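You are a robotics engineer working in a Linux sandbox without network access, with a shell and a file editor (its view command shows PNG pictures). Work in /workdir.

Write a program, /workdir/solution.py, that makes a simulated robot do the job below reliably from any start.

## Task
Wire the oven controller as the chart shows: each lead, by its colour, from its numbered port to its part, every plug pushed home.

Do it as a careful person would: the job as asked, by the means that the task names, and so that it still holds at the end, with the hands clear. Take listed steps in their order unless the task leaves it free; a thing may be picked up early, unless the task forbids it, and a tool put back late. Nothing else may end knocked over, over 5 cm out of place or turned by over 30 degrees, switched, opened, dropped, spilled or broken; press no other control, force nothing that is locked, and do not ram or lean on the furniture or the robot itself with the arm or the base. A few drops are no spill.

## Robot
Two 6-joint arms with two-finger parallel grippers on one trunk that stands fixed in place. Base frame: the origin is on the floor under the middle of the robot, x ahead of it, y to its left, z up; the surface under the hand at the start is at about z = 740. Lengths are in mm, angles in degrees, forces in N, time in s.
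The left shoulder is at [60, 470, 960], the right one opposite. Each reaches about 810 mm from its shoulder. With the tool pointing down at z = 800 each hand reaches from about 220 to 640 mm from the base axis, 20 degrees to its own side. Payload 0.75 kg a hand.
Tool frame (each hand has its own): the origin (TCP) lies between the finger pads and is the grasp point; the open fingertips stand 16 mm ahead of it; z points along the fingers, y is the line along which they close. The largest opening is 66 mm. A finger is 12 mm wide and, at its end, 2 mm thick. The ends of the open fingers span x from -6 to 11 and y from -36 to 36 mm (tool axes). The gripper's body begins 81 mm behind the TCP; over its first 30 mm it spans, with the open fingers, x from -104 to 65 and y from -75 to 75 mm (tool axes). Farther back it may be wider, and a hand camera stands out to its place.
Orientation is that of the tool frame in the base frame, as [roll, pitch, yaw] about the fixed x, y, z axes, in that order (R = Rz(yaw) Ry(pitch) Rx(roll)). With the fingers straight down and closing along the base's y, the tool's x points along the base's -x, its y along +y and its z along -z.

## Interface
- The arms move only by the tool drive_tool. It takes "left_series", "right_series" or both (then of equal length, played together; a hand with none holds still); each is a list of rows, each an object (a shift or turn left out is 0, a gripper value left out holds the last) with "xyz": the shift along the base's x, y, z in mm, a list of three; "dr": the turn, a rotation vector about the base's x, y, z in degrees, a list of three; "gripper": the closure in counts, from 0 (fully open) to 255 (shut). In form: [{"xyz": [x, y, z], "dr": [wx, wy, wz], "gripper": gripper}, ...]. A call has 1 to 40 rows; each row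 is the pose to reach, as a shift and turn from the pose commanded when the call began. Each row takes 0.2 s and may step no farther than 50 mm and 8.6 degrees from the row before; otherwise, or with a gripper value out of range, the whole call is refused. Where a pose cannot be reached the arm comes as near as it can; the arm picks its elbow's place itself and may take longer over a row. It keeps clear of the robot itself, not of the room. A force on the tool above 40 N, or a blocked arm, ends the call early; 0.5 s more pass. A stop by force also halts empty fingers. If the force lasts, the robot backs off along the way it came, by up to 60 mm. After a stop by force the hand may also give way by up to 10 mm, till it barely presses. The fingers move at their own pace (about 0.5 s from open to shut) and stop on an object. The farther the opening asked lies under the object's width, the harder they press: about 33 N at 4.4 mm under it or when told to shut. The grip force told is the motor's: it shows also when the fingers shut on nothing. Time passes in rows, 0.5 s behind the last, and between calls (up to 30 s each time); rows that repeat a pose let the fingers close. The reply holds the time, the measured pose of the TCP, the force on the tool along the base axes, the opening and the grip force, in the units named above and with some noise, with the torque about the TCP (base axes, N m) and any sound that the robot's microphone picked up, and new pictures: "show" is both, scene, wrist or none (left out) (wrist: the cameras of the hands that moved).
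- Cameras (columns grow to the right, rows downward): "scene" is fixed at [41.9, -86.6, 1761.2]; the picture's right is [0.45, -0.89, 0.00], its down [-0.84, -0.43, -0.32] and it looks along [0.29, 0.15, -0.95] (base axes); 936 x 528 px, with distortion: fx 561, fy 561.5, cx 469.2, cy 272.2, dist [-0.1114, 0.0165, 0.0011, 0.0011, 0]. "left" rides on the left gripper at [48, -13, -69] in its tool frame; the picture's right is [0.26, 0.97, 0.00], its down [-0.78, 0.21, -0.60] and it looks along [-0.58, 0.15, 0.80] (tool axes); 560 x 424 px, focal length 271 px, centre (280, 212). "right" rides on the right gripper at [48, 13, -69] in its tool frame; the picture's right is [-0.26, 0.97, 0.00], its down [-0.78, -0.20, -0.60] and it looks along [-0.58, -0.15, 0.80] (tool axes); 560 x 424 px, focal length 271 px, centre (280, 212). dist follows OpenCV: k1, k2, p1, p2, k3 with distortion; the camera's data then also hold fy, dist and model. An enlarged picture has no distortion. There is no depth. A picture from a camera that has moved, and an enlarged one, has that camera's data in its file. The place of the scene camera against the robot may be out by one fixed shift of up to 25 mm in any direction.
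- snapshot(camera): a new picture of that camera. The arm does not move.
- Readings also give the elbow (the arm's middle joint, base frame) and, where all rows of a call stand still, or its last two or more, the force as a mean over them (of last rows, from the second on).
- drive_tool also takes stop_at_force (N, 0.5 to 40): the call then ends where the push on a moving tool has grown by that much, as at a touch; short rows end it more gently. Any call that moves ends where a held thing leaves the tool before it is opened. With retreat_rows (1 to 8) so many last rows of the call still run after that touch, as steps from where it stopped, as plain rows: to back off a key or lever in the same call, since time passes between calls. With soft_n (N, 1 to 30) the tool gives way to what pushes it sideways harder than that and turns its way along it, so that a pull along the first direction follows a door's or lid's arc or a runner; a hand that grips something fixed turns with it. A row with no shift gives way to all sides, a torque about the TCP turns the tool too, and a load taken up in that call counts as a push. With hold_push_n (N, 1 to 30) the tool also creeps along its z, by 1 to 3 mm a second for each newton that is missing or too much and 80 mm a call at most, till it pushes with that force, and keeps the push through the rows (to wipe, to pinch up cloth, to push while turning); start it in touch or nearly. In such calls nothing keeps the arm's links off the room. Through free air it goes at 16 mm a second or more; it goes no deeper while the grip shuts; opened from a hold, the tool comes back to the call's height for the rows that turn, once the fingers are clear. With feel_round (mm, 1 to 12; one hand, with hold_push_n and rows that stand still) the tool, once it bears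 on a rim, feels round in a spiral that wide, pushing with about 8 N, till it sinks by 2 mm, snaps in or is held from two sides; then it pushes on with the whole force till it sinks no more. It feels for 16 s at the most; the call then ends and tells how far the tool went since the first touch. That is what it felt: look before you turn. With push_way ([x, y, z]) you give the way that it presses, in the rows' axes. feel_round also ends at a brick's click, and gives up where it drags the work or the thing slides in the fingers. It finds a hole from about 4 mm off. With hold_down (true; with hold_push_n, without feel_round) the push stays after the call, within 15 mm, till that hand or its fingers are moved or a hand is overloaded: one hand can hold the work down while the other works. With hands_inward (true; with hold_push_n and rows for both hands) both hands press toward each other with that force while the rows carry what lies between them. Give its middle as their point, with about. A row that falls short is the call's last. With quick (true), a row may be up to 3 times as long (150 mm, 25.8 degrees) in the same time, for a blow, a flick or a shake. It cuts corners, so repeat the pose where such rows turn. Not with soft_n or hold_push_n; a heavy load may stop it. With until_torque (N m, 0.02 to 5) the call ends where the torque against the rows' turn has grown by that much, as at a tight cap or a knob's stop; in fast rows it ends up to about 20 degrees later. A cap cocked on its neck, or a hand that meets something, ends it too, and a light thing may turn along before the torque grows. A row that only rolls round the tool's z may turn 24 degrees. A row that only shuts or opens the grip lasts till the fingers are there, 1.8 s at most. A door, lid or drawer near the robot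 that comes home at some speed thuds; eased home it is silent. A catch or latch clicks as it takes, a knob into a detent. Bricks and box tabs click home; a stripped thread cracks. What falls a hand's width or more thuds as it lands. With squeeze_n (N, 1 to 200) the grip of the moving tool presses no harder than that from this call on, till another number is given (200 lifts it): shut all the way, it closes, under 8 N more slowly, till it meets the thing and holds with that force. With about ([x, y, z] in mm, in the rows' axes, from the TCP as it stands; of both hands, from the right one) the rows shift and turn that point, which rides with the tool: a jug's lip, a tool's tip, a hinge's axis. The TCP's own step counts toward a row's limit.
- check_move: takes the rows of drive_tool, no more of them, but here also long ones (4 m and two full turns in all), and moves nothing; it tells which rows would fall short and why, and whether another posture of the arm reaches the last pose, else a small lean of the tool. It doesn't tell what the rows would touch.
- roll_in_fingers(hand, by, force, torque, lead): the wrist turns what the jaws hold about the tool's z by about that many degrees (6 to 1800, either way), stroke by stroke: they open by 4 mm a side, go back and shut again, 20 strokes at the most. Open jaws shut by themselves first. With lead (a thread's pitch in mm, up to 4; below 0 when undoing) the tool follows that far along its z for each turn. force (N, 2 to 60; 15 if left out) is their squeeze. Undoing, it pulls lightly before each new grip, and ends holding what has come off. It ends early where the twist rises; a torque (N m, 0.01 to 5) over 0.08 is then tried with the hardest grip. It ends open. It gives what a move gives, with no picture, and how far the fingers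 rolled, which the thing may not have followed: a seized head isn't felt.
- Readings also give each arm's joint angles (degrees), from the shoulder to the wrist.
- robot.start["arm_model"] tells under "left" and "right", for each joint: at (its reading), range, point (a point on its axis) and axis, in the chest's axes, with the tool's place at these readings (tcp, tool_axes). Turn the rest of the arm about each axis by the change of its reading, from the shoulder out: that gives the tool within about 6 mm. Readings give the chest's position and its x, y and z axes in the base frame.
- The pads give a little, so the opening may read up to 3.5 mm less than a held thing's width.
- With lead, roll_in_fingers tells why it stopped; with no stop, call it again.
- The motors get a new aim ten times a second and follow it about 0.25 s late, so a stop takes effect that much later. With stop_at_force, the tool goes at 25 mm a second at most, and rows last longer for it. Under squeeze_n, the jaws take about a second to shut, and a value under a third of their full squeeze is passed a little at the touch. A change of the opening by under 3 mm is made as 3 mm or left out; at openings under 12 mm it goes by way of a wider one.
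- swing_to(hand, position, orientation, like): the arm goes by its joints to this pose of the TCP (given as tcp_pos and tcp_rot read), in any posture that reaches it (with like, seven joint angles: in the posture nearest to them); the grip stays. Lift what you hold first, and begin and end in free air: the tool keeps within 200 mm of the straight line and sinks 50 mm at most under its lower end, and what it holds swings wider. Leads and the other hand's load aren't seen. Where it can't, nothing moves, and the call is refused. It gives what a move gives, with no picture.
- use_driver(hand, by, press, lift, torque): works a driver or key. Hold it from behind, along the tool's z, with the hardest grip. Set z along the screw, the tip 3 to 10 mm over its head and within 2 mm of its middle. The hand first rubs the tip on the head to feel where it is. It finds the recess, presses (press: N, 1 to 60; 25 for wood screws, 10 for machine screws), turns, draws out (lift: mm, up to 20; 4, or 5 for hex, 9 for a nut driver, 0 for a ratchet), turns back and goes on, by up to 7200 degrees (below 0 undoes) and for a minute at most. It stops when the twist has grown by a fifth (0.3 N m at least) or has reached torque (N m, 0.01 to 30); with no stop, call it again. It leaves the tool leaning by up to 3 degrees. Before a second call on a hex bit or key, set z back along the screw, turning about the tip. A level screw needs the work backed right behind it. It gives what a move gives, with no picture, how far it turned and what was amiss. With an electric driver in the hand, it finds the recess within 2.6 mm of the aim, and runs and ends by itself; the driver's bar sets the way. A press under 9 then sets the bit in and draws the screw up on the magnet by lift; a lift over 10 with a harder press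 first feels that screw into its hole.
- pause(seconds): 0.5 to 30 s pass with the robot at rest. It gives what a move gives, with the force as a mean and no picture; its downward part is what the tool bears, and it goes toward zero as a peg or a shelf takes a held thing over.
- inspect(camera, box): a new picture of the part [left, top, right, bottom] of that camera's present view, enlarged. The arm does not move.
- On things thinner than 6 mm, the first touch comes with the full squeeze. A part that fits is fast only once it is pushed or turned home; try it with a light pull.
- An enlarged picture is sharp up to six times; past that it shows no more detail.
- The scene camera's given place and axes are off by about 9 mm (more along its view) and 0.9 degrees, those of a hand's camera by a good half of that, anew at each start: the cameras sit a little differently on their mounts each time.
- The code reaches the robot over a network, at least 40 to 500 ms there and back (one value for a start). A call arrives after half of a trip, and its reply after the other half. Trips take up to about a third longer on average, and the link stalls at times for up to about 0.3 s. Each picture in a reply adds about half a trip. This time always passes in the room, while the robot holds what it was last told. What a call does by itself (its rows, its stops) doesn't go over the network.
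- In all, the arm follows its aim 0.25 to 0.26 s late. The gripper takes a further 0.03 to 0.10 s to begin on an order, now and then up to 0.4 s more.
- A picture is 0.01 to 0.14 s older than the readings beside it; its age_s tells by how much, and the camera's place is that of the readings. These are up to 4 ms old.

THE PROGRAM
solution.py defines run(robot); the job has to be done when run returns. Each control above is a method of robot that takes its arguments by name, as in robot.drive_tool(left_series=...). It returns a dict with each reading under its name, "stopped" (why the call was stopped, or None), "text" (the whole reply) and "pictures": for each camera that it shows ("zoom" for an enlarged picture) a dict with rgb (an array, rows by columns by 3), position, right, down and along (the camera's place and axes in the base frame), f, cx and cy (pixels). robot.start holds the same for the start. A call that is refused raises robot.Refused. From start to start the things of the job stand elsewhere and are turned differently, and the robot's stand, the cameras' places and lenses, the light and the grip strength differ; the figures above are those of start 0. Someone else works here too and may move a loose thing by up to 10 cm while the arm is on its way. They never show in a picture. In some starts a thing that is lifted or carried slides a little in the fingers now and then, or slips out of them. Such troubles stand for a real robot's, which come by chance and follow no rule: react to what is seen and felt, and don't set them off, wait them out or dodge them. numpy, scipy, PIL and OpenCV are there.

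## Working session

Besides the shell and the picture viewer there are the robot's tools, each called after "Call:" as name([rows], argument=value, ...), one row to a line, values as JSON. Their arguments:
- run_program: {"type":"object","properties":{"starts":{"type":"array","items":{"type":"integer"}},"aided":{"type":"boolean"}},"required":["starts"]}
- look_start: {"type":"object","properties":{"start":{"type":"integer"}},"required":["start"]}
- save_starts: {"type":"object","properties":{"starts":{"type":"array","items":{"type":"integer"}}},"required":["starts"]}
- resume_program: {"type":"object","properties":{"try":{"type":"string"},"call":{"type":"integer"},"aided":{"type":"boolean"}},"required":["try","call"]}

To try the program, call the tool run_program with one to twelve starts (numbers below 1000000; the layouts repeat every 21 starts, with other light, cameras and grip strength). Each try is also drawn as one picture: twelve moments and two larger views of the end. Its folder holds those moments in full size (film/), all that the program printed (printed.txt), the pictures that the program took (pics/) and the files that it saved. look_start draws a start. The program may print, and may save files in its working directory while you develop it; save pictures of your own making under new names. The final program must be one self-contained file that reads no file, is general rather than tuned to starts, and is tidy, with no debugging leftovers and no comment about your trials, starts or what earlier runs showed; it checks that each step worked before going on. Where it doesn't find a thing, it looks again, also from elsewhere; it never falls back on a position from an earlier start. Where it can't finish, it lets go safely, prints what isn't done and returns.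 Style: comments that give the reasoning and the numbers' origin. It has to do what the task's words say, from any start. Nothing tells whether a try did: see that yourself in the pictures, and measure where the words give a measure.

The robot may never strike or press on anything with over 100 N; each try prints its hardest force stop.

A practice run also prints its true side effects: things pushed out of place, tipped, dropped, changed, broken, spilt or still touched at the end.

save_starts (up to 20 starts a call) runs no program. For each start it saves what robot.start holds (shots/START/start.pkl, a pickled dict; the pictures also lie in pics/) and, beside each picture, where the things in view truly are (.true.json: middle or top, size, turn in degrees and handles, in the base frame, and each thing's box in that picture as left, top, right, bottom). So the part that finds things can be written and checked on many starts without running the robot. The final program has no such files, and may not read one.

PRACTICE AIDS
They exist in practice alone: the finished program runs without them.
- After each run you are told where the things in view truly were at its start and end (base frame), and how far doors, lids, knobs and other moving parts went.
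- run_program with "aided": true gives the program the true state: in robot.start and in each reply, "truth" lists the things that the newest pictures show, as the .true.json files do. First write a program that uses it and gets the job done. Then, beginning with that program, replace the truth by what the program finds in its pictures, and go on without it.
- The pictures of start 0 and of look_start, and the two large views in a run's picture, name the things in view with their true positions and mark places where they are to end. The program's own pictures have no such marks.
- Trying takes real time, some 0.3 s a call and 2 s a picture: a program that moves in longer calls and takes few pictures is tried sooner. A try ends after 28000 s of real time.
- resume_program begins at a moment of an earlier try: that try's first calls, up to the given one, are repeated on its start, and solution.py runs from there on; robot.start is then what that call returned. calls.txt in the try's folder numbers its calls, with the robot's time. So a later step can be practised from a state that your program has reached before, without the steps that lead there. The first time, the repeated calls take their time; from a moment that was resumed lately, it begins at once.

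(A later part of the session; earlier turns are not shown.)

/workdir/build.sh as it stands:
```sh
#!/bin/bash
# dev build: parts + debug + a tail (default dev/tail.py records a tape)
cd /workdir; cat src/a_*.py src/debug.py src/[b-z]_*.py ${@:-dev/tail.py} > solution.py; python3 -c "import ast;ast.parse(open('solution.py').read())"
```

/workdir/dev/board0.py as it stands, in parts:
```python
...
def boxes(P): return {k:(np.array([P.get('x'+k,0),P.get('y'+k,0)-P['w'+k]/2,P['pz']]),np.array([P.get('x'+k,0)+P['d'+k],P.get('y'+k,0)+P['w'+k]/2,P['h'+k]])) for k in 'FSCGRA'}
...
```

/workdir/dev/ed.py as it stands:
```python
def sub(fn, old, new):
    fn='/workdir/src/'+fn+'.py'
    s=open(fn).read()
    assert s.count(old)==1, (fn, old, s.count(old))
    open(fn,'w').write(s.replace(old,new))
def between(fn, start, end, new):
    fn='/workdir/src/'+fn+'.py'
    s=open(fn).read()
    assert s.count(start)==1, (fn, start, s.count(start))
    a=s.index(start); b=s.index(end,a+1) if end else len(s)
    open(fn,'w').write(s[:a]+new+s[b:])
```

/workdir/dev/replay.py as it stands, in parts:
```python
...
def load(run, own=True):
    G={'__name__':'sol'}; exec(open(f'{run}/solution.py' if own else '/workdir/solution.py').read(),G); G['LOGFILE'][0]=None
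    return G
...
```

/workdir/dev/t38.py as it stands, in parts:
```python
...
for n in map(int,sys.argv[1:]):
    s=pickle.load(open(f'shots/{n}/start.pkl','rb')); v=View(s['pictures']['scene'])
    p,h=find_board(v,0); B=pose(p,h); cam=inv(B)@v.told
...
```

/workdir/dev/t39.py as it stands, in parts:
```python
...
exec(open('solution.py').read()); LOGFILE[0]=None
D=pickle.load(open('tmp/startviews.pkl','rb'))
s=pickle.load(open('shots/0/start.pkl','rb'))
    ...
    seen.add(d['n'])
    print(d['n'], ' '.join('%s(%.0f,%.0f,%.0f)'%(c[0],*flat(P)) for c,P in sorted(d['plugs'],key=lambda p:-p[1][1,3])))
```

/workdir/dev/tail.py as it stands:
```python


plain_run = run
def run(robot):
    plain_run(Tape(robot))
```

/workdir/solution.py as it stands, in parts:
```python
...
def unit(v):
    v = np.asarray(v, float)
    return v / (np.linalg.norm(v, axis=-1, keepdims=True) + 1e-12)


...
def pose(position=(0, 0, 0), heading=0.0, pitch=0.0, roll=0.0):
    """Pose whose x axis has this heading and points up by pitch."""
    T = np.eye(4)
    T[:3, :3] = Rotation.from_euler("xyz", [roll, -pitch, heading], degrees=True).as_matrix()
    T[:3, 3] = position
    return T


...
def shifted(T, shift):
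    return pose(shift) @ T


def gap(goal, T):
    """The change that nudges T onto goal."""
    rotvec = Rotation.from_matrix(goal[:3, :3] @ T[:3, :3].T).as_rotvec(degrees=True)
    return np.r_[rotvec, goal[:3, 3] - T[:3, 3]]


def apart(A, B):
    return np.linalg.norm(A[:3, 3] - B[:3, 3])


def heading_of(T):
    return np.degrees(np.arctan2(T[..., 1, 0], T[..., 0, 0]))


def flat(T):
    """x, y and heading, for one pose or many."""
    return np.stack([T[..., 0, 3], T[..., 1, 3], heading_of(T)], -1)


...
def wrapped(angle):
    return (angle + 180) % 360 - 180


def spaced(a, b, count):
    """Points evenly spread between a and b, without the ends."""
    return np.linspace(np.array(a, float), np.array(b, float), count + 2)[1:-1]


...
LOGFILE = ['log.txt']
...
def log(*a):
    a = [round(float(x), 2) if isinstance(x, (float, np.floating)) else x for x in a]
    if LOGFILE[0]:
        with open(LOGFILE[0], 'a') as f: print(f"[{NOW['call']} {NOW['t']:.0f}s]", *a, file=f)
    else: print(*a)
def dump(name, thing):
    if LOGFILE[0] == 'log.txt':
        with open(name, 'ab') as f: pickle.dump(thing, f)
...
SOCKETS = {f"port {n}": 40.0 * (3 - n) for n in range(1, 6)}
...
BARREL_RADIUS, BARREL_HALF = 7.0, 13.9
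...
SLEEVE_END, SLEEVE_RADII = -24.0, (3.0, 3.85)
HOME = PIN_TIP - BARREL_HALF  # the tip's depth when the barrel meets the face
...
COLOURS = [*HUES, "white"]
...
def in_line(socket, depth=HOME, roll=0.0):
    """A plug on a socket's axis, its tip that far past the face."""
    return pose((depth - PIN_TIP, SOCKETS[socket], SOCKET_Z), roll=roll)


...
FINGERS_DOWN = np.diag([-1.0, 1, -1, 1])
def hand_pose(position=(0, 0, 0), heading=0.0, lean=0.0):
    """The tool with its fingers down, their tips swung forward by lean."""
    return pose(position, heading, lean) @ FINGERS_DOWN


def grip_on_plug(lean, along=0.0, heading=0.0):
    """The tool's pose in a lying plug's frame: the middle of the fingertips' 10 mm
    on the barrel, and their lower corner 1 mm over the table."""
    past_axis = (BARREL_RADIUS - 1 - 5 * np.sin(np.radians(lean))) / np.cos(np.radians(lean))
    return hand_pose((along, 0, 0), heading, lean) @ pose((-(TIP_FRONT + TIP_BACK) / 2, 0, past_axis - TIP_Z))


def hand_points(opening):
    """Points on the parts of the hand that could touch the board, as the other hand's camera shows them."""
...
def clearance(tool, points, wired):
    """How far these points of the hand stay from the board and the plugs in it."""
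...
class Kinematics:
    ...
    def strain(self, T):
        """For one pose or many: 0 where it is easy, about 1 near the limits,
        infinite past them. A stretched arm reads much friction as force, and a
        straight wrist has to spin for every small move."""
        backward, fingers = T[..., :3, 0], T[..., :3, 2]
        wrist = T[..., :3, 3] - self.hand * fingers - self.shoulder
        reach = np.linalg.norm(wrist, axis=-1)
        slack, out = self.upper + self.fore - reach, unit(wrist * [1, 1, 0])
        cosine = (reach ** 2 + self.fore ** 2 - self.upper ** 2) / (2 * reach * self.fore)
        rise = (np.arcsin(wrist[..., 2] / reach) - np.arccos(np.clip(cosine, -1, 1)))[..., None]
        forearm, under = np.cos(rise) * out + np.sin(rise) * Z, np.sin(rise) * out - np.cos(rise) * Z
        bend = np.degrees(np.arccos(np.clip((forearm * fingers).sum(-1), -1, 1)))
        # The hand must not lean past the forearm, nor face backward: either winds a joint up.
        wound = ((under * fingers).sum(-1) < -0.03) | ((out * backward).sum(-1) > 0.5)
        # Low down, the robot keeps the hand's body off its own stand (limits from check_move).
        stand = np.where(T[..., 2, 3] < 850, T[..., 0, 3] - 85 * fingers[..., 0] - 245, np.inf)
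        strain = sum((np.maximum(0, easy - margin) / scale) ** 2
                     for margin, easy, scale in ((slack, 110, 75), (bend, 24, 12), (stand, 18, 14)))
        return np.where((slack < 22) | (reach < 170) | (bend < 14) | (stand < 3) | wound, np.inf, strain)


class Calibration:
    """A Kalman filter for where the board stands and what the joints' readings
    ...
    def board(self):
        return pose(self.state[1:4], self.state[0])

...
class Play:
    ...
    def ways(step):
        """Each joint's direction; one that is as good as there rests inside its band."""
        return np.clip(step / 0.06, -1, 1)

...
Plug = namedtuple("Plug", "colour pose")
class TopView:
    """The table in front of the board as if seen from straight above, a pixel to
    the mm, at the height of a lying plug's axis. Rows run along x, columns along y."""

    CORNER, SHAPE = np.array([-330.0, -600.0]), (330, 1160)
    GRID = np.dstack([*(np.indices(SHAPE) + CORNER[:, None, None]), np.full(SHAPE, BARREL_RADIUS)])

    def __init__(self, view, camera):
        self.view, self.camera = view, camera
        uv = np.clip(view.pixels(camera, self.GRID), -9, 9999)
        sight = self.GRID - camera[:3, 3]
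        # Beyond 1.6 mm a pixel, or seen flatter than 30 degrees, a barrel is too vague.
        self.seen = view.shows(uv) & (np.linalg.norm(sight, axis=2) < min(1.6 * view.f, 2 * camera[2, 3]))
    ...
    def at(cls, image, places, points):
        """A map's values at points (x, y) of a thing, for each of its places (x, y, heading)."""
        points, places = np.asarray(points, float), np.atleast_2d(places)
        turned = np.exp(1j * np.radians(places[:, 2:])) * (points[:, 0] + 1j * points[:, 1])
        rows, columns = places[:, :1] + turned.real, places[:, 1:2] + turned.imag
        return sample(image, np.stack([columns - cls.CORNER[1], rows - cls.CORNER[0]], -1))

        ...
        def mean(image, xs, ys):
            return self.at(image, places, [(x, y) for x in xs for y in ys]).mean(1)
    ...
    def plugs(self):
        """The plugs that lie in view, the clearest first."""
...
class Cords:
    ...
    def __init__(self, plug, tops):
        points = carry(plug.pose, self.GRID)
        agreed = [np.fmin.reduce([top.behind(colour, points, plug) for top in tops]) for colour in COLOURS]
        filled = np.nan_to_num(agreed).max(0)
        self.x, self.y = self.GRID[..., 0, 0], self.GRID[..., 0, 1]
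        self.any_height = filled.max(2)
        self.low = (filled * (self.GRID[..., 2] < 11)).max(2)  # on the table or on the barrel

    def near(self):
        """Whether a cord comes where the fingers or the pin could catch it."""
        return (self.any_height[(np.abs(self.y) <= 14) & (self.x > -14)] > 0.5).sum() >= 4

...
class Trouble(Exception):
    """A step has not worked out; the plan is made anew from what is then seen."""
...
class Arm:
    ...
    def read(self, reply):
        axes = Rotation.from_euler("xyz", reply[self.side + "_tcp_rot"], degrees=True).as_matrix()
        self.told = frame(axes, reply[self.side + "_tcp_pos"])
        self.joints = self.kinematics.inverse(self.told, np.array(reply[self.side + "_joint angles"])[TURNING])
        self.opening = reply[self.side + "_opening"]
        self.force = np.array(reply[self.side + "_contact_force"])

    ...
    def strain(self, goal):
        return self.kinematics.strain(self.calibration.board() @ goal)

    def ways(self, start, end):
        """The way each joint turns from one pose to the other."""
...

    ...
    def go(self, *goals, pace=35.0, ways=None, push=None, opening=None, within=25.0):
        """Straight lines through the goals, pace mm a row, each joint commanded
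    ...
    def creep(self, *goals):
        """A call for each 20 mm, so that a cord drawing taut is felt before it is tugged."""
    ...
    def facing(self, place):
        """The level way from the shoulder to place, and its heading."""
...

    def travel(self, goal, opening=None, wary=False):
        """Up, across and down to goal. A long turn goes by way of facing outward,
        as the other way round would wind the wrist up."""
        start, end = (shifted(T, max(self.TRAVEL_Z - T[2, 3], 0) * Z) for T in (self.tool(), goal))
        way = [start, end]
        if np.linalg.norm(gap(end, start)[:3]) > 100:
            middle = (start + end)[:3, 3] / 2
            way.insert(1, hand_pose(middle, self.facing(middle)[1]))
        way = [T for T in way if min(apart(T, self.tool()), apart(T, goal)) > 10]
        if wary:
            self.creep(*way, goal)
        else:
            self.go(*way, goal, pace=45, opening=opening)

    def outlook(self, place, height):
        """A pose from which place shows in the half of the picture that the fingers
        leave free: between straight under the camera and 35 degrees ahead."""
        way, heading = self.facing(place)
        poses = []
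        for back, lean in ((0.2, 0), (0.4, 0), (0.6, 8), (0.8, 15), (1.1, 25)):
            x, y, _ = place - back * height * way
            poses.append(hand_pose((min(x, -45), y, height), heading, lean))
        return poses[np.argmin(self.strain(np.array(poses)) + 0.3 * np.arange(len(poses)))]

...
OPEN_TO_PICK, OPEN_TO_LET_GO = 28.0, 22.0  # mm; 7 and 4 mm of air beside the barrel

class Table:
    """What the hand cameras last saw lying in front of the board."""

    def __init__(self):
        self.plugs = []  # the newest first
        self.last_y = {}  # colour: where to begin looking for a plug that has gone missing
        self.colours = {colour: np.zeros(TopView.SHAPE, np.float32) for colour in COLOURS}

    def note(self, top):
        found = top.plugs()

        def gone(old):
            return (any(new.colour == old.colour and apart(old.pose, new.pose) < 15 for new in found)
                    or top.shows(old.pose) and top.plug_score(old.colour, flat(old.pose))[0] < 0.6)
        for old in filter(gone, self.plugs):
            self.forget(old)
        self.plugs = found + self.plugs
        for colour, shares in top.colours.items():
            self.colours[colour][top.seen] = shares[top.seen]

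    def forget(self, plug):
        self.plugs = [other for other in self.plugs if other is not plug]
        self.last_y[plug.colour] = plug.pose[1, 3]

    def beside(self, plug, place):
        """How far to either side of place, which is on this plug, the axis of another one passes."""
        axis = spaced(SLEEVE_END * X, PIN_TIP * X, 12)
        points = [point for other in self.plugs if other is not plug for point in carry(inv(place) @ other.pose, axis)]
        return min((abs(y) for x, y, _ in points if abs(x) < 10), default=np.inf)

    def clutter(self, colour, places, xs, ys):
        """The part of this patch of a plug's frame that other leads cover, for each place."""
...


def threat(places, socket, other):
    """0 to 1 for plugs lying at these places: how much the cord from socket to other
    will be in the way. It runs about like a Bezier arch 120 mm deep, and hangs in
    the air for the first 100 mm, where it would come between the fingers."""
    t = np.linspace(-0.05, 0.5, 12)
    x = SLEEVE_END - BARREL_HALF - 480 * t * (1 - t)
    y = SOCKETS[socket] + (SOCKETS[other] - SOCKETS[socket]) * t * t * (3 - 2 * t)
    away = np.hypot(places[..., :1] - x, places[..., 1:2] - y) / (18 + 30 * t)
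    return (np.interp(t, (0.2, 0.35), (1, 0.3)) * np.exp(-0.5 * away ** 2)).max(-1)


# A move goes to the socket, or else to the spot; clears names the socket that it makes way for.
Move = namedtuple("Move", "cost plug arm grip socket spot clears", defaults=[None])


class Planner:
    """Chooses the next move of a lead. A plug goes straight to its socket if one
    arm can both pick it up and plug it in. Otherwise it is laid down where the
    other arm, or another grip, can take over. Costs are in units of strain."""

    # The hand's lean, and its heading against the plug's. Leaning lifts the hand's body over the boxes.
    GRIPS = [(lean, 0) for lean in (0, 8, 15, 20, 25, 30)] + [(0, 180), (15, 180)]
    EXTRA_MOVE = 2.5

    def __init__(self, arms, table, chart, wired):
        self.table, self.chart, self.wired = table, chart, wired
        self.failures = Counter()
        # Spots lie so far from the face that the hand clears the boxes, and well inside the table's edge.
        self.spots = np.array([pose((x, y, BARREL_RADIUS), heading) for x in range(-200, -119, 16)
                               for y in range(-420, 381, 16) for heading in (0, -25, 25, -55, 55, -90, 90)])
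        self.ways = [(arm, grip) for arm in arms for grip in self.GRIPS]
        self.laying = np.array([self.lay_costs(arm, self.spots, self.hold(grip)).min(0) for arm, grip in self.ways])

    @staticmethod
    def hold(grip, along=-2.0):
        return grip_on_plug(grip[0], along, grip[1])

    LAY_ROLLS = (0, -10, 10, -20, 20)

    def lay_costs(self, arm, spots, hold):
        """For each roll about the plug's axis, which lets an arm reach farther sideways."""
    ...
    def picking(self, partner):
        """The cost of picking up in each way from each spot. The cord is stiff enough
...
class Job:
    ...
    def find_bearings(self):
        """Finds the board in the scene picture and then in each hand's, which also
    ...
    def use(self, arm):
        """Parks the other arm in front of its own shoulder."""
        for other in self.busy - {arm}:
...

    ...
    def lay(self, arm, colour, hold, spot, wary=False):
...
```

```bash
cd /workdir && cat > /tmp/e.py <<'E'
exec(open('dev/ed.py').read())
sub('d_arms','''        # The hand must not lean past the forearm, nor face backward: either winds a joint up.
        wound = ((under * fingers).sum(-1) < -0.03) | ((out * backward).sum(-1) > 0.5)
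''','''        # The hand must not lean past the forearm, nor roll by over 162 of its 175 degrees.
        roll = (unit(np.cross(forearm, fingers)) * closing).sum(-1)
        wound = ((under * fingers).sum(-1) < -0.03) | (roll < np.cos(np.radians(162)))
''')
sub('d_arms','backward, fingers = T[..., :3, 0], T[..., :3, 2]','closing, fingers = T[..., :3, 1], T[..., :3, 2]')
between('f_hand','    def travel(','    def outlook','''    def travel(self, goal, opening=None, wary=False):
        """Up, across and down to goal. A long turn goes by way of facing outward,
        as the other way round would wind the wrist up."""
        start, end = (shifted(T, max(self.TRAVEL_Z - T[2, 3], 0) * Z) for T in (self.tool(), goal))
        first, last = (wrapped(heading_of(T @ FINGERS_DOWN) - self.facing(T[:3, 3])[1]) for T in (start, end))
        between = spaced([*start[:3, 3], first], [*end[:3, 3], last], int(abs(last - first) / 100))
        way = [start, *(hand_pose(place, self.facing(place)[1] + turned) for *place, turned in between), end]
        way = [T for T in way if min(np.abs(gap(T, other)).max() for other in (self.tool(), goal)) > 10]
        if wary:
            self.creep(*way, goal)
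        else:
            self.go(*way, goal, pace=45, opening=opening)

''')
sub('e_seeing','np.array([-330.0, -600.0]), (330, 1160)','np.array([-330.0, -680.0]), (330, 1290)')
sub('e_seeing','''        filled = np.nan_to_num(agreed).max(0)
''','''        agreed = np.nan_to_num(agreed)
        filled = agreed.max(0)
        self.foreign = np.delete(agreed, COLOURS.index(plug.colour), 0).max((0, 3))
''')
sub('e_seeing','''        """Whether a cord comes where the fingers or the pin could catch it."""
        return (self.any_height[''','''        """Whether another lead's cord comes where the fingers or the pin could catch it."""
        return (self.foreign[''')

between('g_plan','class Table:','    def note','''class Table:
    """What the hand cameras last saw lying in front of the board."""

    def __init__(self):
        self.plugs = []  # the newest first
        self.last_y = {}  # colour: where to begin looking for a plug that has gone missing
        self.colours = {colour: np.zeros(TopView.SHAPE, np.float32) for colour in COLOURS}
        self.fresh = {colour: np.zeros(TopView.SHAPE, np.float32) for colour in COLOURS}  # seen since that lead moved

''')
sub('g_plan','''            self.colours[colour][top.seen] = shares[top.seen]
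''','''            self.colours[colour][top.seen] = shares[top.seen]
            self.fresh[colour][top.seen] = 1

    def stir(self, colour):
        """This lead is being moved, so where its cord was tells nothing any more."""
        self.colours[colour][:] = self.fresh[colour][:] = 0

    def known(self, colour, spot):
        """Whether this spot has been seen since any of the other leads moved."""
        corners = list(product((-15, 15), repeat=2))
        return all(TopView.at(seen, flat(spot), corners).min() > 0.5
                   for other, seen in self.fresh.items() if other != colour)
''')
between('g_plan','def threat(',None,'''def threat(places, socket, other):
    """0 to 1 for plugs lying at these places: how much the cord from socket to other
    is in the way. It runs like a Bezier arch, 130 mm deep over a span of 320 and 165
    over 225, and hangs in the air for the first 100 mm, where it would come between the fingers."""
    t, span = np.linspace(-0.05, 0.5, 12), SOCKETS[other] - SOCKETS[socket]
    x = SLEEVE_END - BARREL_HALF - 4 * (250 - 0.38 * abs(span)) * t * (1 - t)
    y = SOCKETS[socket] + span * t * t * (3 - 2 * t)
    away = np.hypot(places[..., :1] - x, places[..., 1:2] - y) / (18 + 20 * t)
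    return (np.interp(t, (0.2, 0.35), (1, 0.5)) * np.exp(-0.5 * away ** 2)).max(-1)


Move = namedtuple("Move", "cost plug arm grip socket spot")  # to the socket, or else to the spot
Bay = namedtuple("Bay", "side edge")  # the table from side * y = edge outward; side 1 is the left


class End:
    """The places where one end of a lead can be, the present one first: what it costs to
    put it there and to take it from there in each way, and to leave it there for good."""

    def __init__(self, places, putting, taking, leaving, seated):
        self.places, self.leaving, self.seated = np.array(places), np.array(leaving), np.array(seated)
        self.putting, self.taking = np.float32(putting), np.float32(taking)


class Planner:
    """Chooses the next move. Neither arm reaches far past the middle and a cord is short, so
    a lead walks to its sockets plug by plug, and changes hands on the table. Costs are in
    units of strain."""

    # The hand's lean, and its heading against the plug's. Leaning lifts the hand's body over the boxes.
    GRIPS = [(lean, 0) for lean in (0, 8, 15, 20, 25, 30)] + [(0, 180), (15, 180)]
    LAY_ROLLS = (0, -10, 10, -20, 20)
    MOVE = 2.5  # the cost of any move
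    # The table reaches 290 mm in front of the board, and from y = -670 to 600. Spots keep
    # 55 mm from its edges, and so far from the face that the hand clears the boxes.
    XS, YS = range(-232, -111, 20), range(-612, 541, 24)

    def __init__(self, arms, table, chart, wired):
        self.table, self.chart, self.wired = table, chart, wired
        self.failures = Counter()  # for each lead, arm and grip
        self.used = []  # the colour and the spot of each plug that was laid down
        self.spots = np.array([pose((x, y, BARREL_RADIUS), heading)
                               for x, y, heading in product(self.XS, self.YS, (0, -25, 25, -55, 55))])
        self.ways = [(arm, grip) for arm in arms for grip in self.GRIPS]
        self.laying = np.array([self.lay_costs(arm, self.spots, self.hold(grip)).min(0) for arm, grip in self.ways])
        self.picking = {side: self.pick_costs(side) for side in (-1, 1)}

    # ------------------------------------------------------------ what the arms can do

    @staticmethod
    def hold(grip, along=-2.0):
        return grip_on_plug(grip[0], along, grip[1])

    def lay_costs(self, arm, spots, hold):
        """For each roll about the plug's axis, which lets an arm reach farther sideways."""
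        return np.array([arm.strain(spots @ pose(roll=roll) @ hold) + (roll / 28) ** 2 for roll in self.LAY_ROLLS])

    def pick_costs(self, side):
        """For each way and spot. The cord is stiff enough to swing a plug that is
        let go by up to 60 degrees, towards pointing away from its partner."""
        costs = np.array([[arm.strain(self.spots @ pose(heading=side * swing) @ self.hold(grip))
                           for arm, grip in self.ways] for swing in (5, 30, 55)])
        return np.minimum(costs, costs.min(0) + 2 * self.MOVE).mean(0)

    def room(self, tool, opening):
        """A cost for the hand coming within 10 mm of the board or its plugs."""
        free = clearance(tool, hand_points(opening), self.wired)
        return np.inf if free < 2 else (max(0, 10 - free) / 6) ** 2

    def lift(self, arm, plug, hold):
        """The cost of picking up with this hold on the plug, and the best roll. A roll
        takes the wrist off straight, but one fingertip then slides on the table."""
        options = [(np.inf, 0)]
        for roll in (0, -12, 12):
            tool = plug @ pose(roll=roll) @ hold
            cost = arm.strain(np.array([tool, shifted(tool, 45 * Z)])).max() + (roll / 12) ** 2
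            if cost < min(options)[0]:
                options.append((cost + self.room(tool, OPEN_TO_PICK), roll))
        return min(options)

    def entry(self, arm, socket, hold):
        """The cost of plugging in with this hold on the plug, and the best roll."""
        options = [(np.inf, 0)]
        for roll in range(-35, 36, 7):
            before, home = (in_line(socket, depth, roll) @ hold for depth in (-25, HOME))
            cost = 1.3 * (arm.strain(np.array([before, home])).max() + (roll / 28) ** 2)
            if cost < min(options)[0]:
                options.append((cost + self.room(home, OPEN_TO_LET_GO), roll))
        return min(options)

    # ------------------------------------------------------------ which lead is next

    def free_sockets(self, colour):
        return sorted((socket for socket in self.chart[colour] if socket not in self.wired), key=SOCKETS.get)

    def loose(self, colour):
        """The lead's loose plugs as far as they are known, from right to left like its free sockets."""
        newest = [plug for plug in self.table.plugs if plug.colour == colour][:len(self.free_sockets(colour))]
        return sorted(newest, key=lambda plug: plug.pose[1, 3])

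    def all_found(self, colour):
        return len(self.loose(colour)) == len(self.free_sockets(colour))

    def staging(self, order):
        """A loose plug that gets under a wired cord links with it when it is lifted. So each
        lead has to wait clear of the stretch of table that those before it will use.
        Gives the effort for this order, and a bay for each lead that has to make way."""
        ys = {colour: np.array([plug.pose[1, 3] for plug in self.loose(colour)]) for colour in order}
        effort, bays, edges = 0, {}, {1: -np.inf, -1: -np.inf}
        for rank, colour in enumerate(order):
            effort += 10 * rank * (len(ys[colour]) == 1)  # what is begun is finished first
            side = 1 if ys[colour].mean() > ys[order[0]].mean() else -1
            out = np.sort(side * ys[colour])
            if out[0] < edges[side] - 20:  # plugs do not stay quite where they are laid
                bays[colour] = Bay(side, edges[side])
                parked = np.maximum(out, edges[side] + 52 * np.arange(len(out)))
                effort += np.sum((parked > out + 20) + (parked - out) / 200)
                effort += max(0, parked[-1] - max(side * y for y in self.YS)) / 20
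                edges[side] = parked[-1] + 52
            for side in edges:
                edges[side] = max(edges[side], *side * ys[colour], *(side * SOCKETS[name] + 50 for name in self.chart[colour]))
        return effort, bays

    def next_lead(self, colours):
        """Of these, the lead to move next, and its bay if it only makes way. The outermost goes first."""
        order = min(permutations(colours), key=lambda order: self.staging(order)[0])
        bays = self.staging(order)[1]
        log('order', order, bays)
        return bays.popitem() if bays else (order[0], None)

    # ------------------------------------------------------------ the moves of one lead

    def untidiness(self, colour):
        """For each spot: cords under the plug or the fingers, other plugs near, a cord left
        askew. A spot that this lead has used before gets dearer, so that no plan goes round in circles."""
        places = flat(self.spots)
        cost = 8 * self.table.clutter(colour, places, np.arange(-24, 44, 4), np.arange(-12, 13, 4))
        cost += 8 * self.table.clutter(colour, places, np.arange(-12, 13, 3), np.arange(-21, 22, 3))
        for sockets in self.chart.values():
            if all(socket in self.wired for socket in sockets):
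                cost += 3 * np.maximum(*(threat(places, *ends) for ends in permutations(sockets)))
        along = np.array([[x, 0, 0, 1] for x in (-40, -10, 15, 40)], float).T
        for other in self.table.plugs:
            offsets = (self.spots @ along)[..., None] - (other.pose @ along)[:, None]
            cost += (np.maximum(0, 45 - np.linalg.norm(offsets, axis=1).min((1, 2))) / 10) ** 2
        for lead, spot in self.used:
            cost += (lead == colour) * np.exp(-((places - flat(spot))[:, :2] ** 2).sum(1) / 30 ** 2)
        return cost + (places[:, 2] / 60) ** 2

    def end(self, colour, socket, side, untidy, bay):
        """The End of a lead that belongs in this socket."""
        never = np.full(len(self.ways), np.inf)
        if socket in self.wired:
            return End([in_line(socket)], np.c_[never], np.c_[never], [0], [True])
        plug = self.loose(colour)[self.free_sockets(colour).index(socket)].pose
        goal = [SOCKETS[name] for name in self.chart[colour]] if bay is None else bay.side * (bay.edge + np.r_[0, 60])
        (_, y, heading), ys = flat(self.spots).T, [plug[1, 3], *goal]
        keep = ((min(ys) - 70 < y) & (y < max(ys) + 70) & (side * heading > -40)
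                & (untidy + self.laying.min(0) < 8))
        places = np.array([plug, in_line(socket), *self.spots[keep]])
        lifting = [self.lift(arm, plug, self.hold(grip))[0] + self.failures[colour, arm.side, grip]
                   for arm, grip in self.ways]
        # A lean of 25 degrees clears the boxes best and still lets the camera see the socket.
        entering = [np.inf if grip[1] or bay else self.entry(arm, socket, self.hold(grip))[0] + ((grip[0] - 25) / 20) ** 2
                    for arm, grip in self.ways]
        seated = np.arange(len(places)) == 1
        leaving = np.where(seated, 0, np.inf)
        if bay:  # at its edge, and so far forward that the cord stays on the table
            x, y, _ = flat(places).T
            past = bay.side * y - bay.edge
            leaving = np.maximum(past / 100, -past / 2) + np.maximum(0, -112 - x) / 100
        return End(places, self.MOVE + np.c_[never, entering, (self.laying + untidy)[:, keep]],
                   np.c_[lifting, never, self.picking[side][:, keep]], leaving, seated)

    @staticmethod
    def cord_costs(mover, partner, side, sockets):
        """For mover arriving at each place while partner is at each of its own. The cord is 420 mm
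        long and needs some of that for its bends: past 340 it drags a loose partner along, or tugs
        at a seated one. Swapping the ends over would twist a loop into it, so mover keeps to its side."""
        tails = [(end.places @ np.r_[SLEEVE_END, 0, 0, 1])[:, :2] for end in (mover, partner)]
        offset = tails[0][:, None] - tails[1]
        length = np.linalg.norm(offset, axis=2)
        tug = np.where(length > 345, np.inf, (np.maximum(0, length - 300) / 45) ** 2)
        cost = np.where(partner.seated, tug, np.maximum(0, length - 340) / 30)
        cost += np.clip((30 - side * offset[..., 1]) / 15, 0, 9) + (np.maximum(0, 48 - length) / 10) ** 2
        cost[mover.seated] += 3 * threat(flat(partner.places), *sockets)
        cost[:, partner.seated] += 3 * threat(flat(mover.places), *sockets[::-1])[:, None]
        cost[np.ix_(mover.seated, partner.seated)] = 0
        return np.float32(cost)

    def next_move(self, colour, bay=None):
        """The first move of the lead's cheapest way into its sockets, or into the bay. It is
        found backward from the goal, over all pairs of places of the two ends."""
        sockets, untidy = sorted(self.chart[colour], key=SOCKETS.get), self.untidiness(colour)
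        right, left = (self.end(colour, socket, side, untidy, bay) for socket, side in zip(sockets, (-1, 1)))
        to_go = np.float32(right.leaving[:, None] + left.leaving)
        ends = [(right, sockets[0], to_go, self.cord_costs(right, left, -1, sockets)),
                (left, sockets[1], to_go.T, self.cord_costs(left, right, 1, sockets[::-1]))]
        for end, _, rest, cord in ends * 5:
            arriving = rest + cord
            for putting, taking in zip(end.putting, end.taking):
                np.minimum(rest, taking[:, None] + (putting[:, None] + arriving).min(0), out=rest)
        moves = []
        for plug, (end, socket, rest, cord) in zip(self.loose(colour), (e for e in ends if e[1] not in self.wired)):
            costs = end.taking[:, :1] + end.putting + (rest + cord)[:, 0]
            way, place = np.unravel_index(costs.argmin(), costs.shape)
            goal = (socket, None) if end.seated[place] else (None, end.places[place])
            moves.append(Move(costs.min(), plug, *self.ways[way], *goal))
        move = min(moves, key=lambda move: move.cost)
        if not np.isfinite(move.cost):
            raise Trouble(f"neither hand can get at the {colour} plugs")
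        return move

    def refuge(self, move):
        """A clear spot near where this move's plug lay."""
        away = np.linalg.norm((self.spots - move.plug.pose)[:, :3, 3], axis=1)
        laying = self.laying[self.ways.index((move.arm, move.grip))]
        return self.spots[np.argmin(laying + self.untidiness(move.plug.colour) + away / 25)]
''')
E
python3 /tmp/e.py; ./build.sh
cat > dev/t20.py <<'E'
# offline planner check on the truth of the saved starts
import pickle,time,sys
exec(open('solution.py').read()); LOGFILE[0]=None
L=[]; log=lambda *a:L.append(a)
class R:
    def __init__(s,n): s.start=pickle.load(open(f'shots/{n}/start.pkl','rb'))
    def snapshot(s,camera): return s.start
D=pickle.load(open('tmp/startviews.pkl','rb'))
rng=np.random.default_rng(1)
for n in map(int,sys.argv[1:]):
    job=Job(R(n))
    try: cal=pickle.load(open(f'tmp/cal{n}.pkl','rb')); c=Calibration((0,0,0),0); c.state=cal
    except Exception: job.find_bearings(); c=job.arms[0].calibration; pickle.dump(c.state,open(f'tmp/cal{n}.pkl','wb'))
    for a in job.arms: a.calibration=c
    t=time.time()
    job.table.plugs=[Plug(c,P) for c,P in [d for d in D if d['n']==n][0]['plugs']]
    chart = {"blue": ("port 1", "GAS"), "green": ("port 2", "FONTE"), "red": ("port 3", "FAISCA"), "yellow": ("port 4", "SONDA"), "white": ("port 5", "ALARME")}
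    pl=Planner(job.arms,job.table,chart,job.wired)
    if len(job.table.plugs)<10: continue
    print(n,'board',c.state[1:3].round(),end=': ')
    last=None
    for k in range(45):
        op=[c for c in chart if pl.free_sockets(c)]
        if not op: break
        col,bay=pl.next_lead(op)
        if col!=last: print('|',end=' ')
        last=col
        try: m=pl.next_move(col,bay)
        except Trouble as e: print(e); break
        print(f"{'*' if bay else ''}{m.plug.colour[0]}{m.plug.pose[1,3]:.0f}{m.arm.side[0].upper()}{m.grip[0]}{'r' if m.grip[1] else ''}>"+(m.socket.replace('port ','') if m.socket else '(%.0f,%.0f,%.0f)'%tuple(flat(m.spot))),end=' ')
        job.table.forget(m.plug); other=pl.loose(col)
        if m.socket: job.wired[m.socket]=m.plug.colour; here=in_line(m.socket)
        else:
            py=other[0].pose[1,3] if other else [SOCKETS[s] for s in chart[col] if s in job.wired][0]
            here=m.spot@pose(heading=np.sign(m.spot[1,3]-py)*rng.uniform(5,55)*min(1,abs(m.spot[1,3]-py)/200)); pl.used.append((col,m.spot))
            job.table.plugs.insert(0,Plug(m.plug.colour,here))
        for o in other:
            d=apart(o.pose,here)
            if d>400: o.pose[:2,3]+=(here-o.pose)[:2,3]*(d-400)/d; print('drag%.0f'%(d-400),end=' ')
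    print(k,'moves',round(time.time()-t),'s')
E
python3 dev/t20.py 0 1 2 3
```

```text
0 board [493.  15.]: | *g-335R0>(-112,-516,0) *g-290R0>(-112,-468,-25) | *w147L0>(-112,300,0) *w94L0r>(-232,276,25) | *y-222R8>(-112,-396,25) *y-174R0r>(-112,-348,0) | b-98R25>GAS b-64L30>1 | r204L30>(-112,-84,-25) r256L30>3 r-84R20>FAISCA | y-348R8>(-212,-12,0) y-396R25>4 y-12L20>SONDA | w276L0>(-232,-12,0) w300L0>(-172,84,25) w-12R15r>(-212,-276,-25) w84R30>5 w-276R20>ALARME | g-468R0>(-232,-204,0) g-516R0>(-192,-276,-25) g-204R0>(-192,60,-25) g-276R25>2 g60L25>FONTE 24 moves 4 s
1 board [541. 123.]: | *w81L8>(-112,396,0) *w27L0r>(-232,372,25) | *y-237R15>(-112,-300,0) *y-190R15>(-112,-252,0) | b-69L25>1 b-120R30>GAS | y-252R30>(-232,-60,0) y-300R30>(-112,-108,0) y-60L20>SONDA y-108L30>4 | r218L8>(-232,-84,25) r259L30>3 r-84R25>FAISCA | g-358R25>(-232,-108,0) g-408R8>(-232,-180,0) g-108L0r>(-232,156,0) g-180L30>2 g156L20>FONTE | w372L0>(-232,156,0) w396L0>(-232,252,25) w156L0>(-232,-108,25) w252L30>5 w-108R25>ALARME 23 moves 4 s
2 board [543.  20.]: | *w124L0>(-112,396,0) *w73L0r>(-232,372,25) | *y-213R8>(-192,-252,-25) | b-49L30>1 b-98R25>GAS | y-252R0r>(-232,-12,-25) y-263R30>4 y-12L25>SONDA | r290L30>(-232,-36,0) r337L30>3 r-36R25>FAISCA | g-349R15>(-232,-36,25) g-394R0>(-232,-132,-25) g-36L15r>(-232,228,0) g-132L30>2 g228L20>FONTE | w372L0r>(-232,12,-25) drag2 w394L0>(-232,108,25) w12R15r>(-232,-228,0) w108R30>5 w-228R20>ALARME 21 moves 3 s
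3 board [495.  21.]: | *g-377R0r>(-112,-492,25) *g-326R15>(-112,-444,0) | *y-209R8>(-112,-540,0) *y-161R8>(-232,-492,-25) | b-75R25>GAS b-22L25>1 | w146L25>(-212,-132,-25) w182L30>5 w-132R20>ALARME | r371L0>(-192,372,25) r320L8>(-212,-36,0) drag8 r364L25>3 r-36R20>FAISCA | g-444R0>(-232,-204,0) g-492R0>(-192,-276,-25) g-204R0>(-192,60,-25) g-276R30>2 g60L25>FONTE | y-492R0>(-232,-300,0) y-540R0>(-192,-372,-25) y-300R0>(-212,-12,0) y-372R30>4 y-12L20>SONDA 23 moves 4 s
```

```bash
cd /workdir && cat > /tmp/e.py <<'E'
exec(open('dev/ed.py').read())
sub('g_plan','''            out = np.sort(side * ys[colour])
''','''            out = np.sort(side * ys[colour])
            effort += 10 * sum(side * ys[earlier].mean() > out.mean() for earlier in order[:rank])  # nor does any pass another
''')
E
python3 /tmp/e.py; ./build.sh; python3 dev/t20.py 0 1 2 3 4 5 7 8 9 10 11 12 13 14 15 16 17 18 19 | sed 's/,0)/)/g'
```

```text
0 board [493.  15.]: | *g-335R0>(-112,-516) *g-290R0>(-112,-444) | *r256L0>(-112,396) *r204L25>(-132,348) | *w147L0>(-112,276,-25) *w94L0r>(-232,252,25) | *y-222R8>(-112,-324) *y-174R8>(-112,-252) | b-98R25>GAS b-64L30>1 | y-252R8>(-112,12,-25) y-324R30>4 y12L25>SONDA | w252L0>(-232,-36) w276L8>(-112,12) w-36R0>(-112,-300) w12R30>5 w-300R20>ALARME | g-444R0>(-232,-204) g-516R0>(-112,-252) g-204R0>(-192,60,-25) g-252R30>2 g60L25>FONTE | r348L0>(-212,-36) drag43 r354L25>3 r-36R20>FAISCA 26 moves 4 s
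1 board [541. 123.]: | *g-408R8>(-112,-612) *g-358R8>(-132,-564) | *y-237R8>(-112,-516) *y-190R8>(-112,-444) | *w81L8>(-152,156,-25) *w27L8>(-232,132,-25) | b-69L25>1 b-120R30>GAS | w132L8>(-232,-156) w156L30>5 w-156R25>ALARME | r218L8>(-232,-84,25) r259L30>3 r-84R20>FAISCA | y-444R8>(-232,-156,25) y-516R0>(-232,-252,-25) y-156L15r>(-232,12) y-252L30>4 y12L20>SONDA | g-564R0>(-232,-156,25) drag72 g-543R0>(-232,-228) g-156L15r>(-232,108) g-228L30>2 g108L20>FONTE 24 moves 4 s
2 board [543.  20.]: | *g-394R0>(-112,-612) *g-349R0>(-112,-564,-25) | *y-263R15>(-112,-492) *y-213R8>(-112,-444,-25) | *w124L0>(-112,228) *w73L8>(-112,132) | b-49L30>1 b-98R25>GAS | w132L20>(-232,-108) w228L30>5 w-108R20>ALARME | r290L30>(-232,-36) r337L30>3 r-36R20>FAISCA | y-444R8>(-232,-12) drag95 y-400R30>4 y-12L25>SONDA | g-564R0>(-232,-300) g-612R0>(-212,-348) g-300R0r>(-232,-12) g-348R0>(-232,-84) g-12L15r>(-232,252) g-84L30>2 g252L20>FONTE 24 moves 4 s
3 board [495.  21.]: | *g-377R0r>(-112,-492,25) *g-326R15>(-112,-444,-25) | *w182L8>(-112,276,-25) *w146L25>(-192,252,-25) | *y-209R8>(-112,-300) *y-161R15>(-132,-252) | b-75R25>GAS b-22L25>1 | y-252R8>(-212,12) y-300R30>4 y12L20>SONDA | w252L0>(-232,-36) w276L8>(-112,12) w-36R15r>(-112,-300) w12R30>5 w-300R20>ALARME | r371L0>(-192,372,25) r320L8>(-212,-36) drag8 r364L25>3 r-36R20>FAISCA | g-444R0>(-232,-60,25) drag48 g-445R0>(-212,-156,-25) g-60L15r>(-112,132) g-156L25>2 g132L25>FONTE 25 moves 4 s
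4 board [497.  13.]: | *g-384R20>(-112,-612,25) *g-332R20>(-112,-564) | *y-259R0r>(-112,-492,25) *y-201R8>(-112,-444,25) | *w96L8>(-112,156) *w47L8>(-232,132,25) | b-65L25>1 b-109R25>GAS | w132L0r>(-212,-108) w156L30>5 w-108R20>ALARME | r235L8>(-212,-36) r279L20>3 r-36R20>FAISCA | y-444R0>(-232,-204) y-492R0>(-192,-324) y-204R0>(-212,12) y-324R25>4 y12L20>SONDA | g-564R0>(-212,-300) g-612R0>(-212,-372) g-300R0>(-232,-36) g-372R15r>(-212,-108) g-36L15r>(-152,228) g-108L20>2 g228L25>FONTE 26 moves 4 s
5 board [495.  23.]: | *g-311R0>(-112,-588,25) *g-266R0r>(-212,-564) | *y-219R0>(-112,-492) *y-168R0>(-232,-444) | b-42L30>1 b-94R25>GAS | w114L25>(-212,-132,-25) w164L25>5 w-132R20>ALARME | r227L15>(-212,-36) r279L30>3 r-36R20>FAISCA | y-444R0>(-212,-12) drag90 y-404R30>4 y-12L20>SONDA | g-564R0>(-232,-300) g-588R0>(-212,-372) g-300R0>(-232,-36) g-372R15r>(-212,-132,-25) g-36L15r>(-192,228,25) g-132L25>2 g228L25>FONTE 22 moves 4 s
7 board [486.  17.]: | *g-356R8>(-112,-612) *g-305R0r>(-112,-564,-25) | *y-230R8>(-112,-492) *y-183R8>(-112,-444,-25) | *w101L8>(-212,132,25) | b5R20>GAS b44L25>1 | w132L8>(-192,-108) w147L30>5 w-108R20>ALARME | r252L20>(-192,-36) r296L30>3 r-36R20>FAISCA | y-444R0r>(-212,-12) drag90 y-404R25>4 y-12L15>SONDA | g-564R0>(-212,-276) g-612R0>(-212,-348) g-276R0>(-232,-12,25) g-348R15r>(-212,-132,-55) g-12L15r>(-152,228) g-132L30>2 g228L25>FONTE 23 moves 3 s
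8 board [538.  23.]: | *g-322R20>(-112,-588,25) *g-271R20>(-232,-564,-25) | *y-219R8>(-112,-492) *y-170R8>(-232,-444) | *w120L15>(-112,180) *w74L15>(-192,132,-25) | b-50R30>GAS b-0L30>1 | w132L15>(-232,-108) w180L30>5 w-108R20>ALARME | r254L8>(-232,-36) r305L30>3 r-36R20>FAISCA | y-444R0>(-232,-12) drag95 y-400R30>4 y-12L20>SONDA | g-564R0>(-232,-252) g-588R0>(-232,-324) g-252R8>(-232,12) g-324R0>(-232,-60) g12L15>(-112,252) g-60L30>2 g252L25>FONTE 24 moves 3 s
9 board [543. 127.]: | *g-364R0>(-112,-612) *g-313R0>(-232,-564) | *y-250R8>(-112,-516) *y-204R30>(-112,-468,-25) | *w85L8>(-112,180) *w36L0>(-112,132,25) | b-87L30>GAS b-39L25>1 | w132L30>(-232,-132) w180L30>5 w-132R20>ALARME | r277L0>(-212,108) r329L0>(-152,156) r108L8>(-232,-156) r156L30>3 r-156R25>FAISCA | y-468R8>(-232,-156,25) y-516R0>(-232,-252,-25) y-156L15r>(-232,12) y-252L30>4 y12L20>SONDA | g-564R0>(-232,-156,25) drag72 g-543R0>(-232,-252,-25) g-156L15r>(-232,84) g-252L30>2 g84L20>FONTE 26 moves 4 s
10 board [538.  76.]: | *g-361R0>(-112,-612) *g-316R0>(-112,-564,-25) | *y-195R8>(-112,-492) *y-153R0>(-232,-444) | b-31R30>GAS b18L25>1 | w138L15>(-232,-108) w186L20>5 w-108R20>ALARME | r352L0>(-212,348,25) r302L0>(-232,-36,25) r348L25>3 r-36R25>FAISCA | y-444R0>(-232,-156,-25) y-492R0>(-232,-324) y-156R30>(-232,12,25) y-324R20>(-232,-60,25) y12L25>SONDA y-60L30>4 | g-564R0>(-232,-300) g-612R0>(-232,-372) g-300R8>(-232,-36) g-372R0r>(-232,-108) g-36L0r>(-232,228) g-108L25>2 g228L20>FONTE 26 moves 4 s
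11 board [496.  22.]: | *g-369R0r>(-112,-612) *g-320R15>(-112,-564,-25) | *y-236R0>(-112,-492) *y-189R0r>(-112,-444,-25) | *w81L8>(-192,132,25) | b-94R25>GAS b-50L30>1 | w128L20>(-212,-132,-25) w132L30>5 w-132R20>ALARME | r243L15>(-212,-36) r288L30>3 r-36R20>FAISCA | y-444R8>(-212,-12) drag90 y-404R30>4 y-12L20>SONDA | g-564R0>(-232,-300) g-612R0>(-212,-348) g-300R0>(-232,-12) g-348R0>(-212,-84,-25) g-12L0>(-132,252) g-84L20>2 g252L25>FONTE 23 moves 4 s
12 board [498.  15.]: | *g-359R0>(-112,-612) *g-314R8>(-212,-564) | *y-256R0>(-112,-516) *y-202R8>(-112,-444) | *w123L8>(-112,228) *w72L15>(-112,132) | b-67L25>1 b-120R20>GAS | w132L15>(-212,-108) w228L30>5 w-108R20>ALARME | r300L8>(-212,-12,25) r352L30>3 r-12R20>FAISCA | y-444R0>(-212,-12) drag114 y-404R30>4 y-12L20>SONDA | g-564R0>(-232,-300) g-612R0>(-212,-348) g-300R0>(-232,-12) g-348R15r>(-212,-108,-25) g-12L15r>(-132,228) g-108L20>2 g228L25>FONTE 24 moves 4 s
13 board [546. 118.]: | *g-360R0>(-112,-612) *g-319R0>(-112,-564,-25) | *y-182R20>(-112,-492) *y-140R25>(-112,-444,-25) | *w106L8>(-112,156) *w55L8>(-232,132,25) | b-15L25>1 b-61R30>GAS | w132L30>(-232,-156) w156L30>5 w-156R25>ALARME | r291L0>(-212,108) r341L0>(-152,156) r108L8>(-232,-156) r156L30>3 r-156R25>FAISCA | y-444R15>(-232,-132,25) y-492R0>(-232,-228,-25) y-132L15r>(-152,108) y-228L30>4 y108L20>SONDA | g-564R8>(-232,-156,25) drag72 g-543R0>(-232,-252,-25) g-156L15r>(-232,84) g-252L30>2 g84L20>FONTE 26 moves 4 s
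14 board [544.  22.]: | *g-350R8>(-112,-492) *g-299R15>(-112,-444,-25) | *r252L0>(-112,396) *r205L0>(-112,348,25) | *w156L20>(-112,300,25) *w95L15>(-212,252,25) | *y-205R0>(-112,-324) *y-157R8>(-112,-252) | b-53R25>GAS b-2L30>1 | y-252R8>(-232,-12,-25) y-324R30>4 y-12L25>SONDA | w252L30>(-232,-36) w300L0>(-232,36) w-36R30>(-232,-156) w36R30>5 w-156R20>ALARME | g-444R0>(-232,-180) g-492R0>(-232,-252) g-180R0>(-232,60,-25) g-252R30>2 g60L20>FONTE | r348L30>(-232,-36) drag48 r349L30>3 r-36R20>FAISCA 26 moves 3 s
15 board [545.  73.]: | *g-399R0>(-112,-612) *g-349R0>(-232,-564) | *y-145R15>(-112,-468) *y-95R30>(-232,-444,-25) | *w115L0>(-112,180) *w66L15>(-132,132) | b-40R30>GAS b12L25>1 | w132L30>(-232,-132) w180L30>5 w-132R20>ALARME | r259L8>(-232,-36,25) r309L20>3 r-36R25>FAISCA | y-444R0>(-232,-84,-25) drag2 y-466R0>(-232,-156,-25) y-84L25>SONDA drag6 y-151L30>4 | g-564R0>(-232,-300) g-612R0>(-232,-372) g-300R8>(-232,-36) g-372R0r>(-232,-108) g-36L0r>(-232,228) g-108L30>2 g228L20>FONTE 25 moves 4 s
16 board [545. 119.]: | *g-427R15>(-112,-612) *g-379R0>(-112,-564,-25) | *y-177R30>(-112,-492,-25) *y-134R30>(-112,-444,-25) | *w97L8>(-112,204) *w45L8>(-112,132) | b-55L30>(-232,-180) b-19L25>1 b-180R30>GAS | w132L8>(-232,-108,25) w204L30>5 w-108R25>ALARME | r311L0>(-212,108) r362L0>(-192,156) r108L30>(-232,-180) r156L30>3 r-180R25>FAISCA | y-444R15>(-232,-132,25) y-492R0>(-232,-228,-25) y-132L15r>(-152,108) y-228L30>4 y108L20>SONDA | g-564R8>(-232,-156,25) drag72 g-543R0>(-232,-252,-25) g-156L15r>(-232,108) g-252L30>2 g108L20>FONTE 27 moves 4 s
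17 board [498.  20.]: | *g-377R8>(-112,-612) *g-331R0>(-232,-564) | *y-207R0r>(-112,-468,25) *y-155R8>(-212,-444) | *w87L8>(-212,132,25) | b-37L25>1 b-77R25>GAS | w132L15>(-212,-132) w136L30>5 w-132R20>ALARME | r219L15>(-212,-36) r267L30>3 r-36R20>FAISCA | y-444R0>(-232,-300) y-468R0>(-192,-372,-25) y-300R0>(-212,-12) y-372R30>4 y-12L20>SONDA | g-564R0>(-232,-300) g-612R0>(-212,-348) g-300R0>(-232,-12) g-348R0>(-212,-108,-25) g-12L15r>(-132,228) g-108L25>2 g228L25>FONTE 25 moves 4 s
18 board [543.  77.]: | *g-399R0>(-112,-612) *g-350R0>(-112,-564,-25) | *y-172R8>(-112,-468) *y-126R30>(-232,-444,-25) | b31L25>1 b-15R30>GAS | w136L30>(-232,-132) w183L30>5 w-132R20>ALARME | r281L8>(-232,-36,25) r330L25>3 r-36R25>FAISCA | y-444R0>(-232,-84,-25) drag2 y-466R0>(-232,-132) y-84L25>SONDA y-132L30>4 | g-564R0>(-232,-300) g-612R0>(-232,-372) g-300R8>(-232,-36) g-372R25>(-232,-108) g-36L0r>(-232,228) g-108L30>2 g228L20>FONTE 23 moves 4 s
19 board [549. 119.]: | *g-374R0>(-112,-516) *g-322R0>(-112,-468) | *r261L0>(-112,396) *r211L0>(-232,348) | *w90L8>(-112,300) *w38L8>(-112,252,25) | *y-191R15>(-112,-300) *y-149R20>(-112,-252,-25) | b-74R30>GAS b-22L25>1 | y-252R30>(-232,-60) y-300R30>(-112,-108) y-60L20>SONDA y-108L30>4 | w252L15>(-232,-108) drag25 w276L30>5 w-108R25>ALARME | g-468R8>(-232,-156,25) g-516R0>(-232,-252,-25) g-156L15r>(-232,84) g-252L30>2 g84L20>FONTE | r348L0>(-232,-84,25) drag95 r304L30>3 r-84R25>FAISCA 25 moves 3 s
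```

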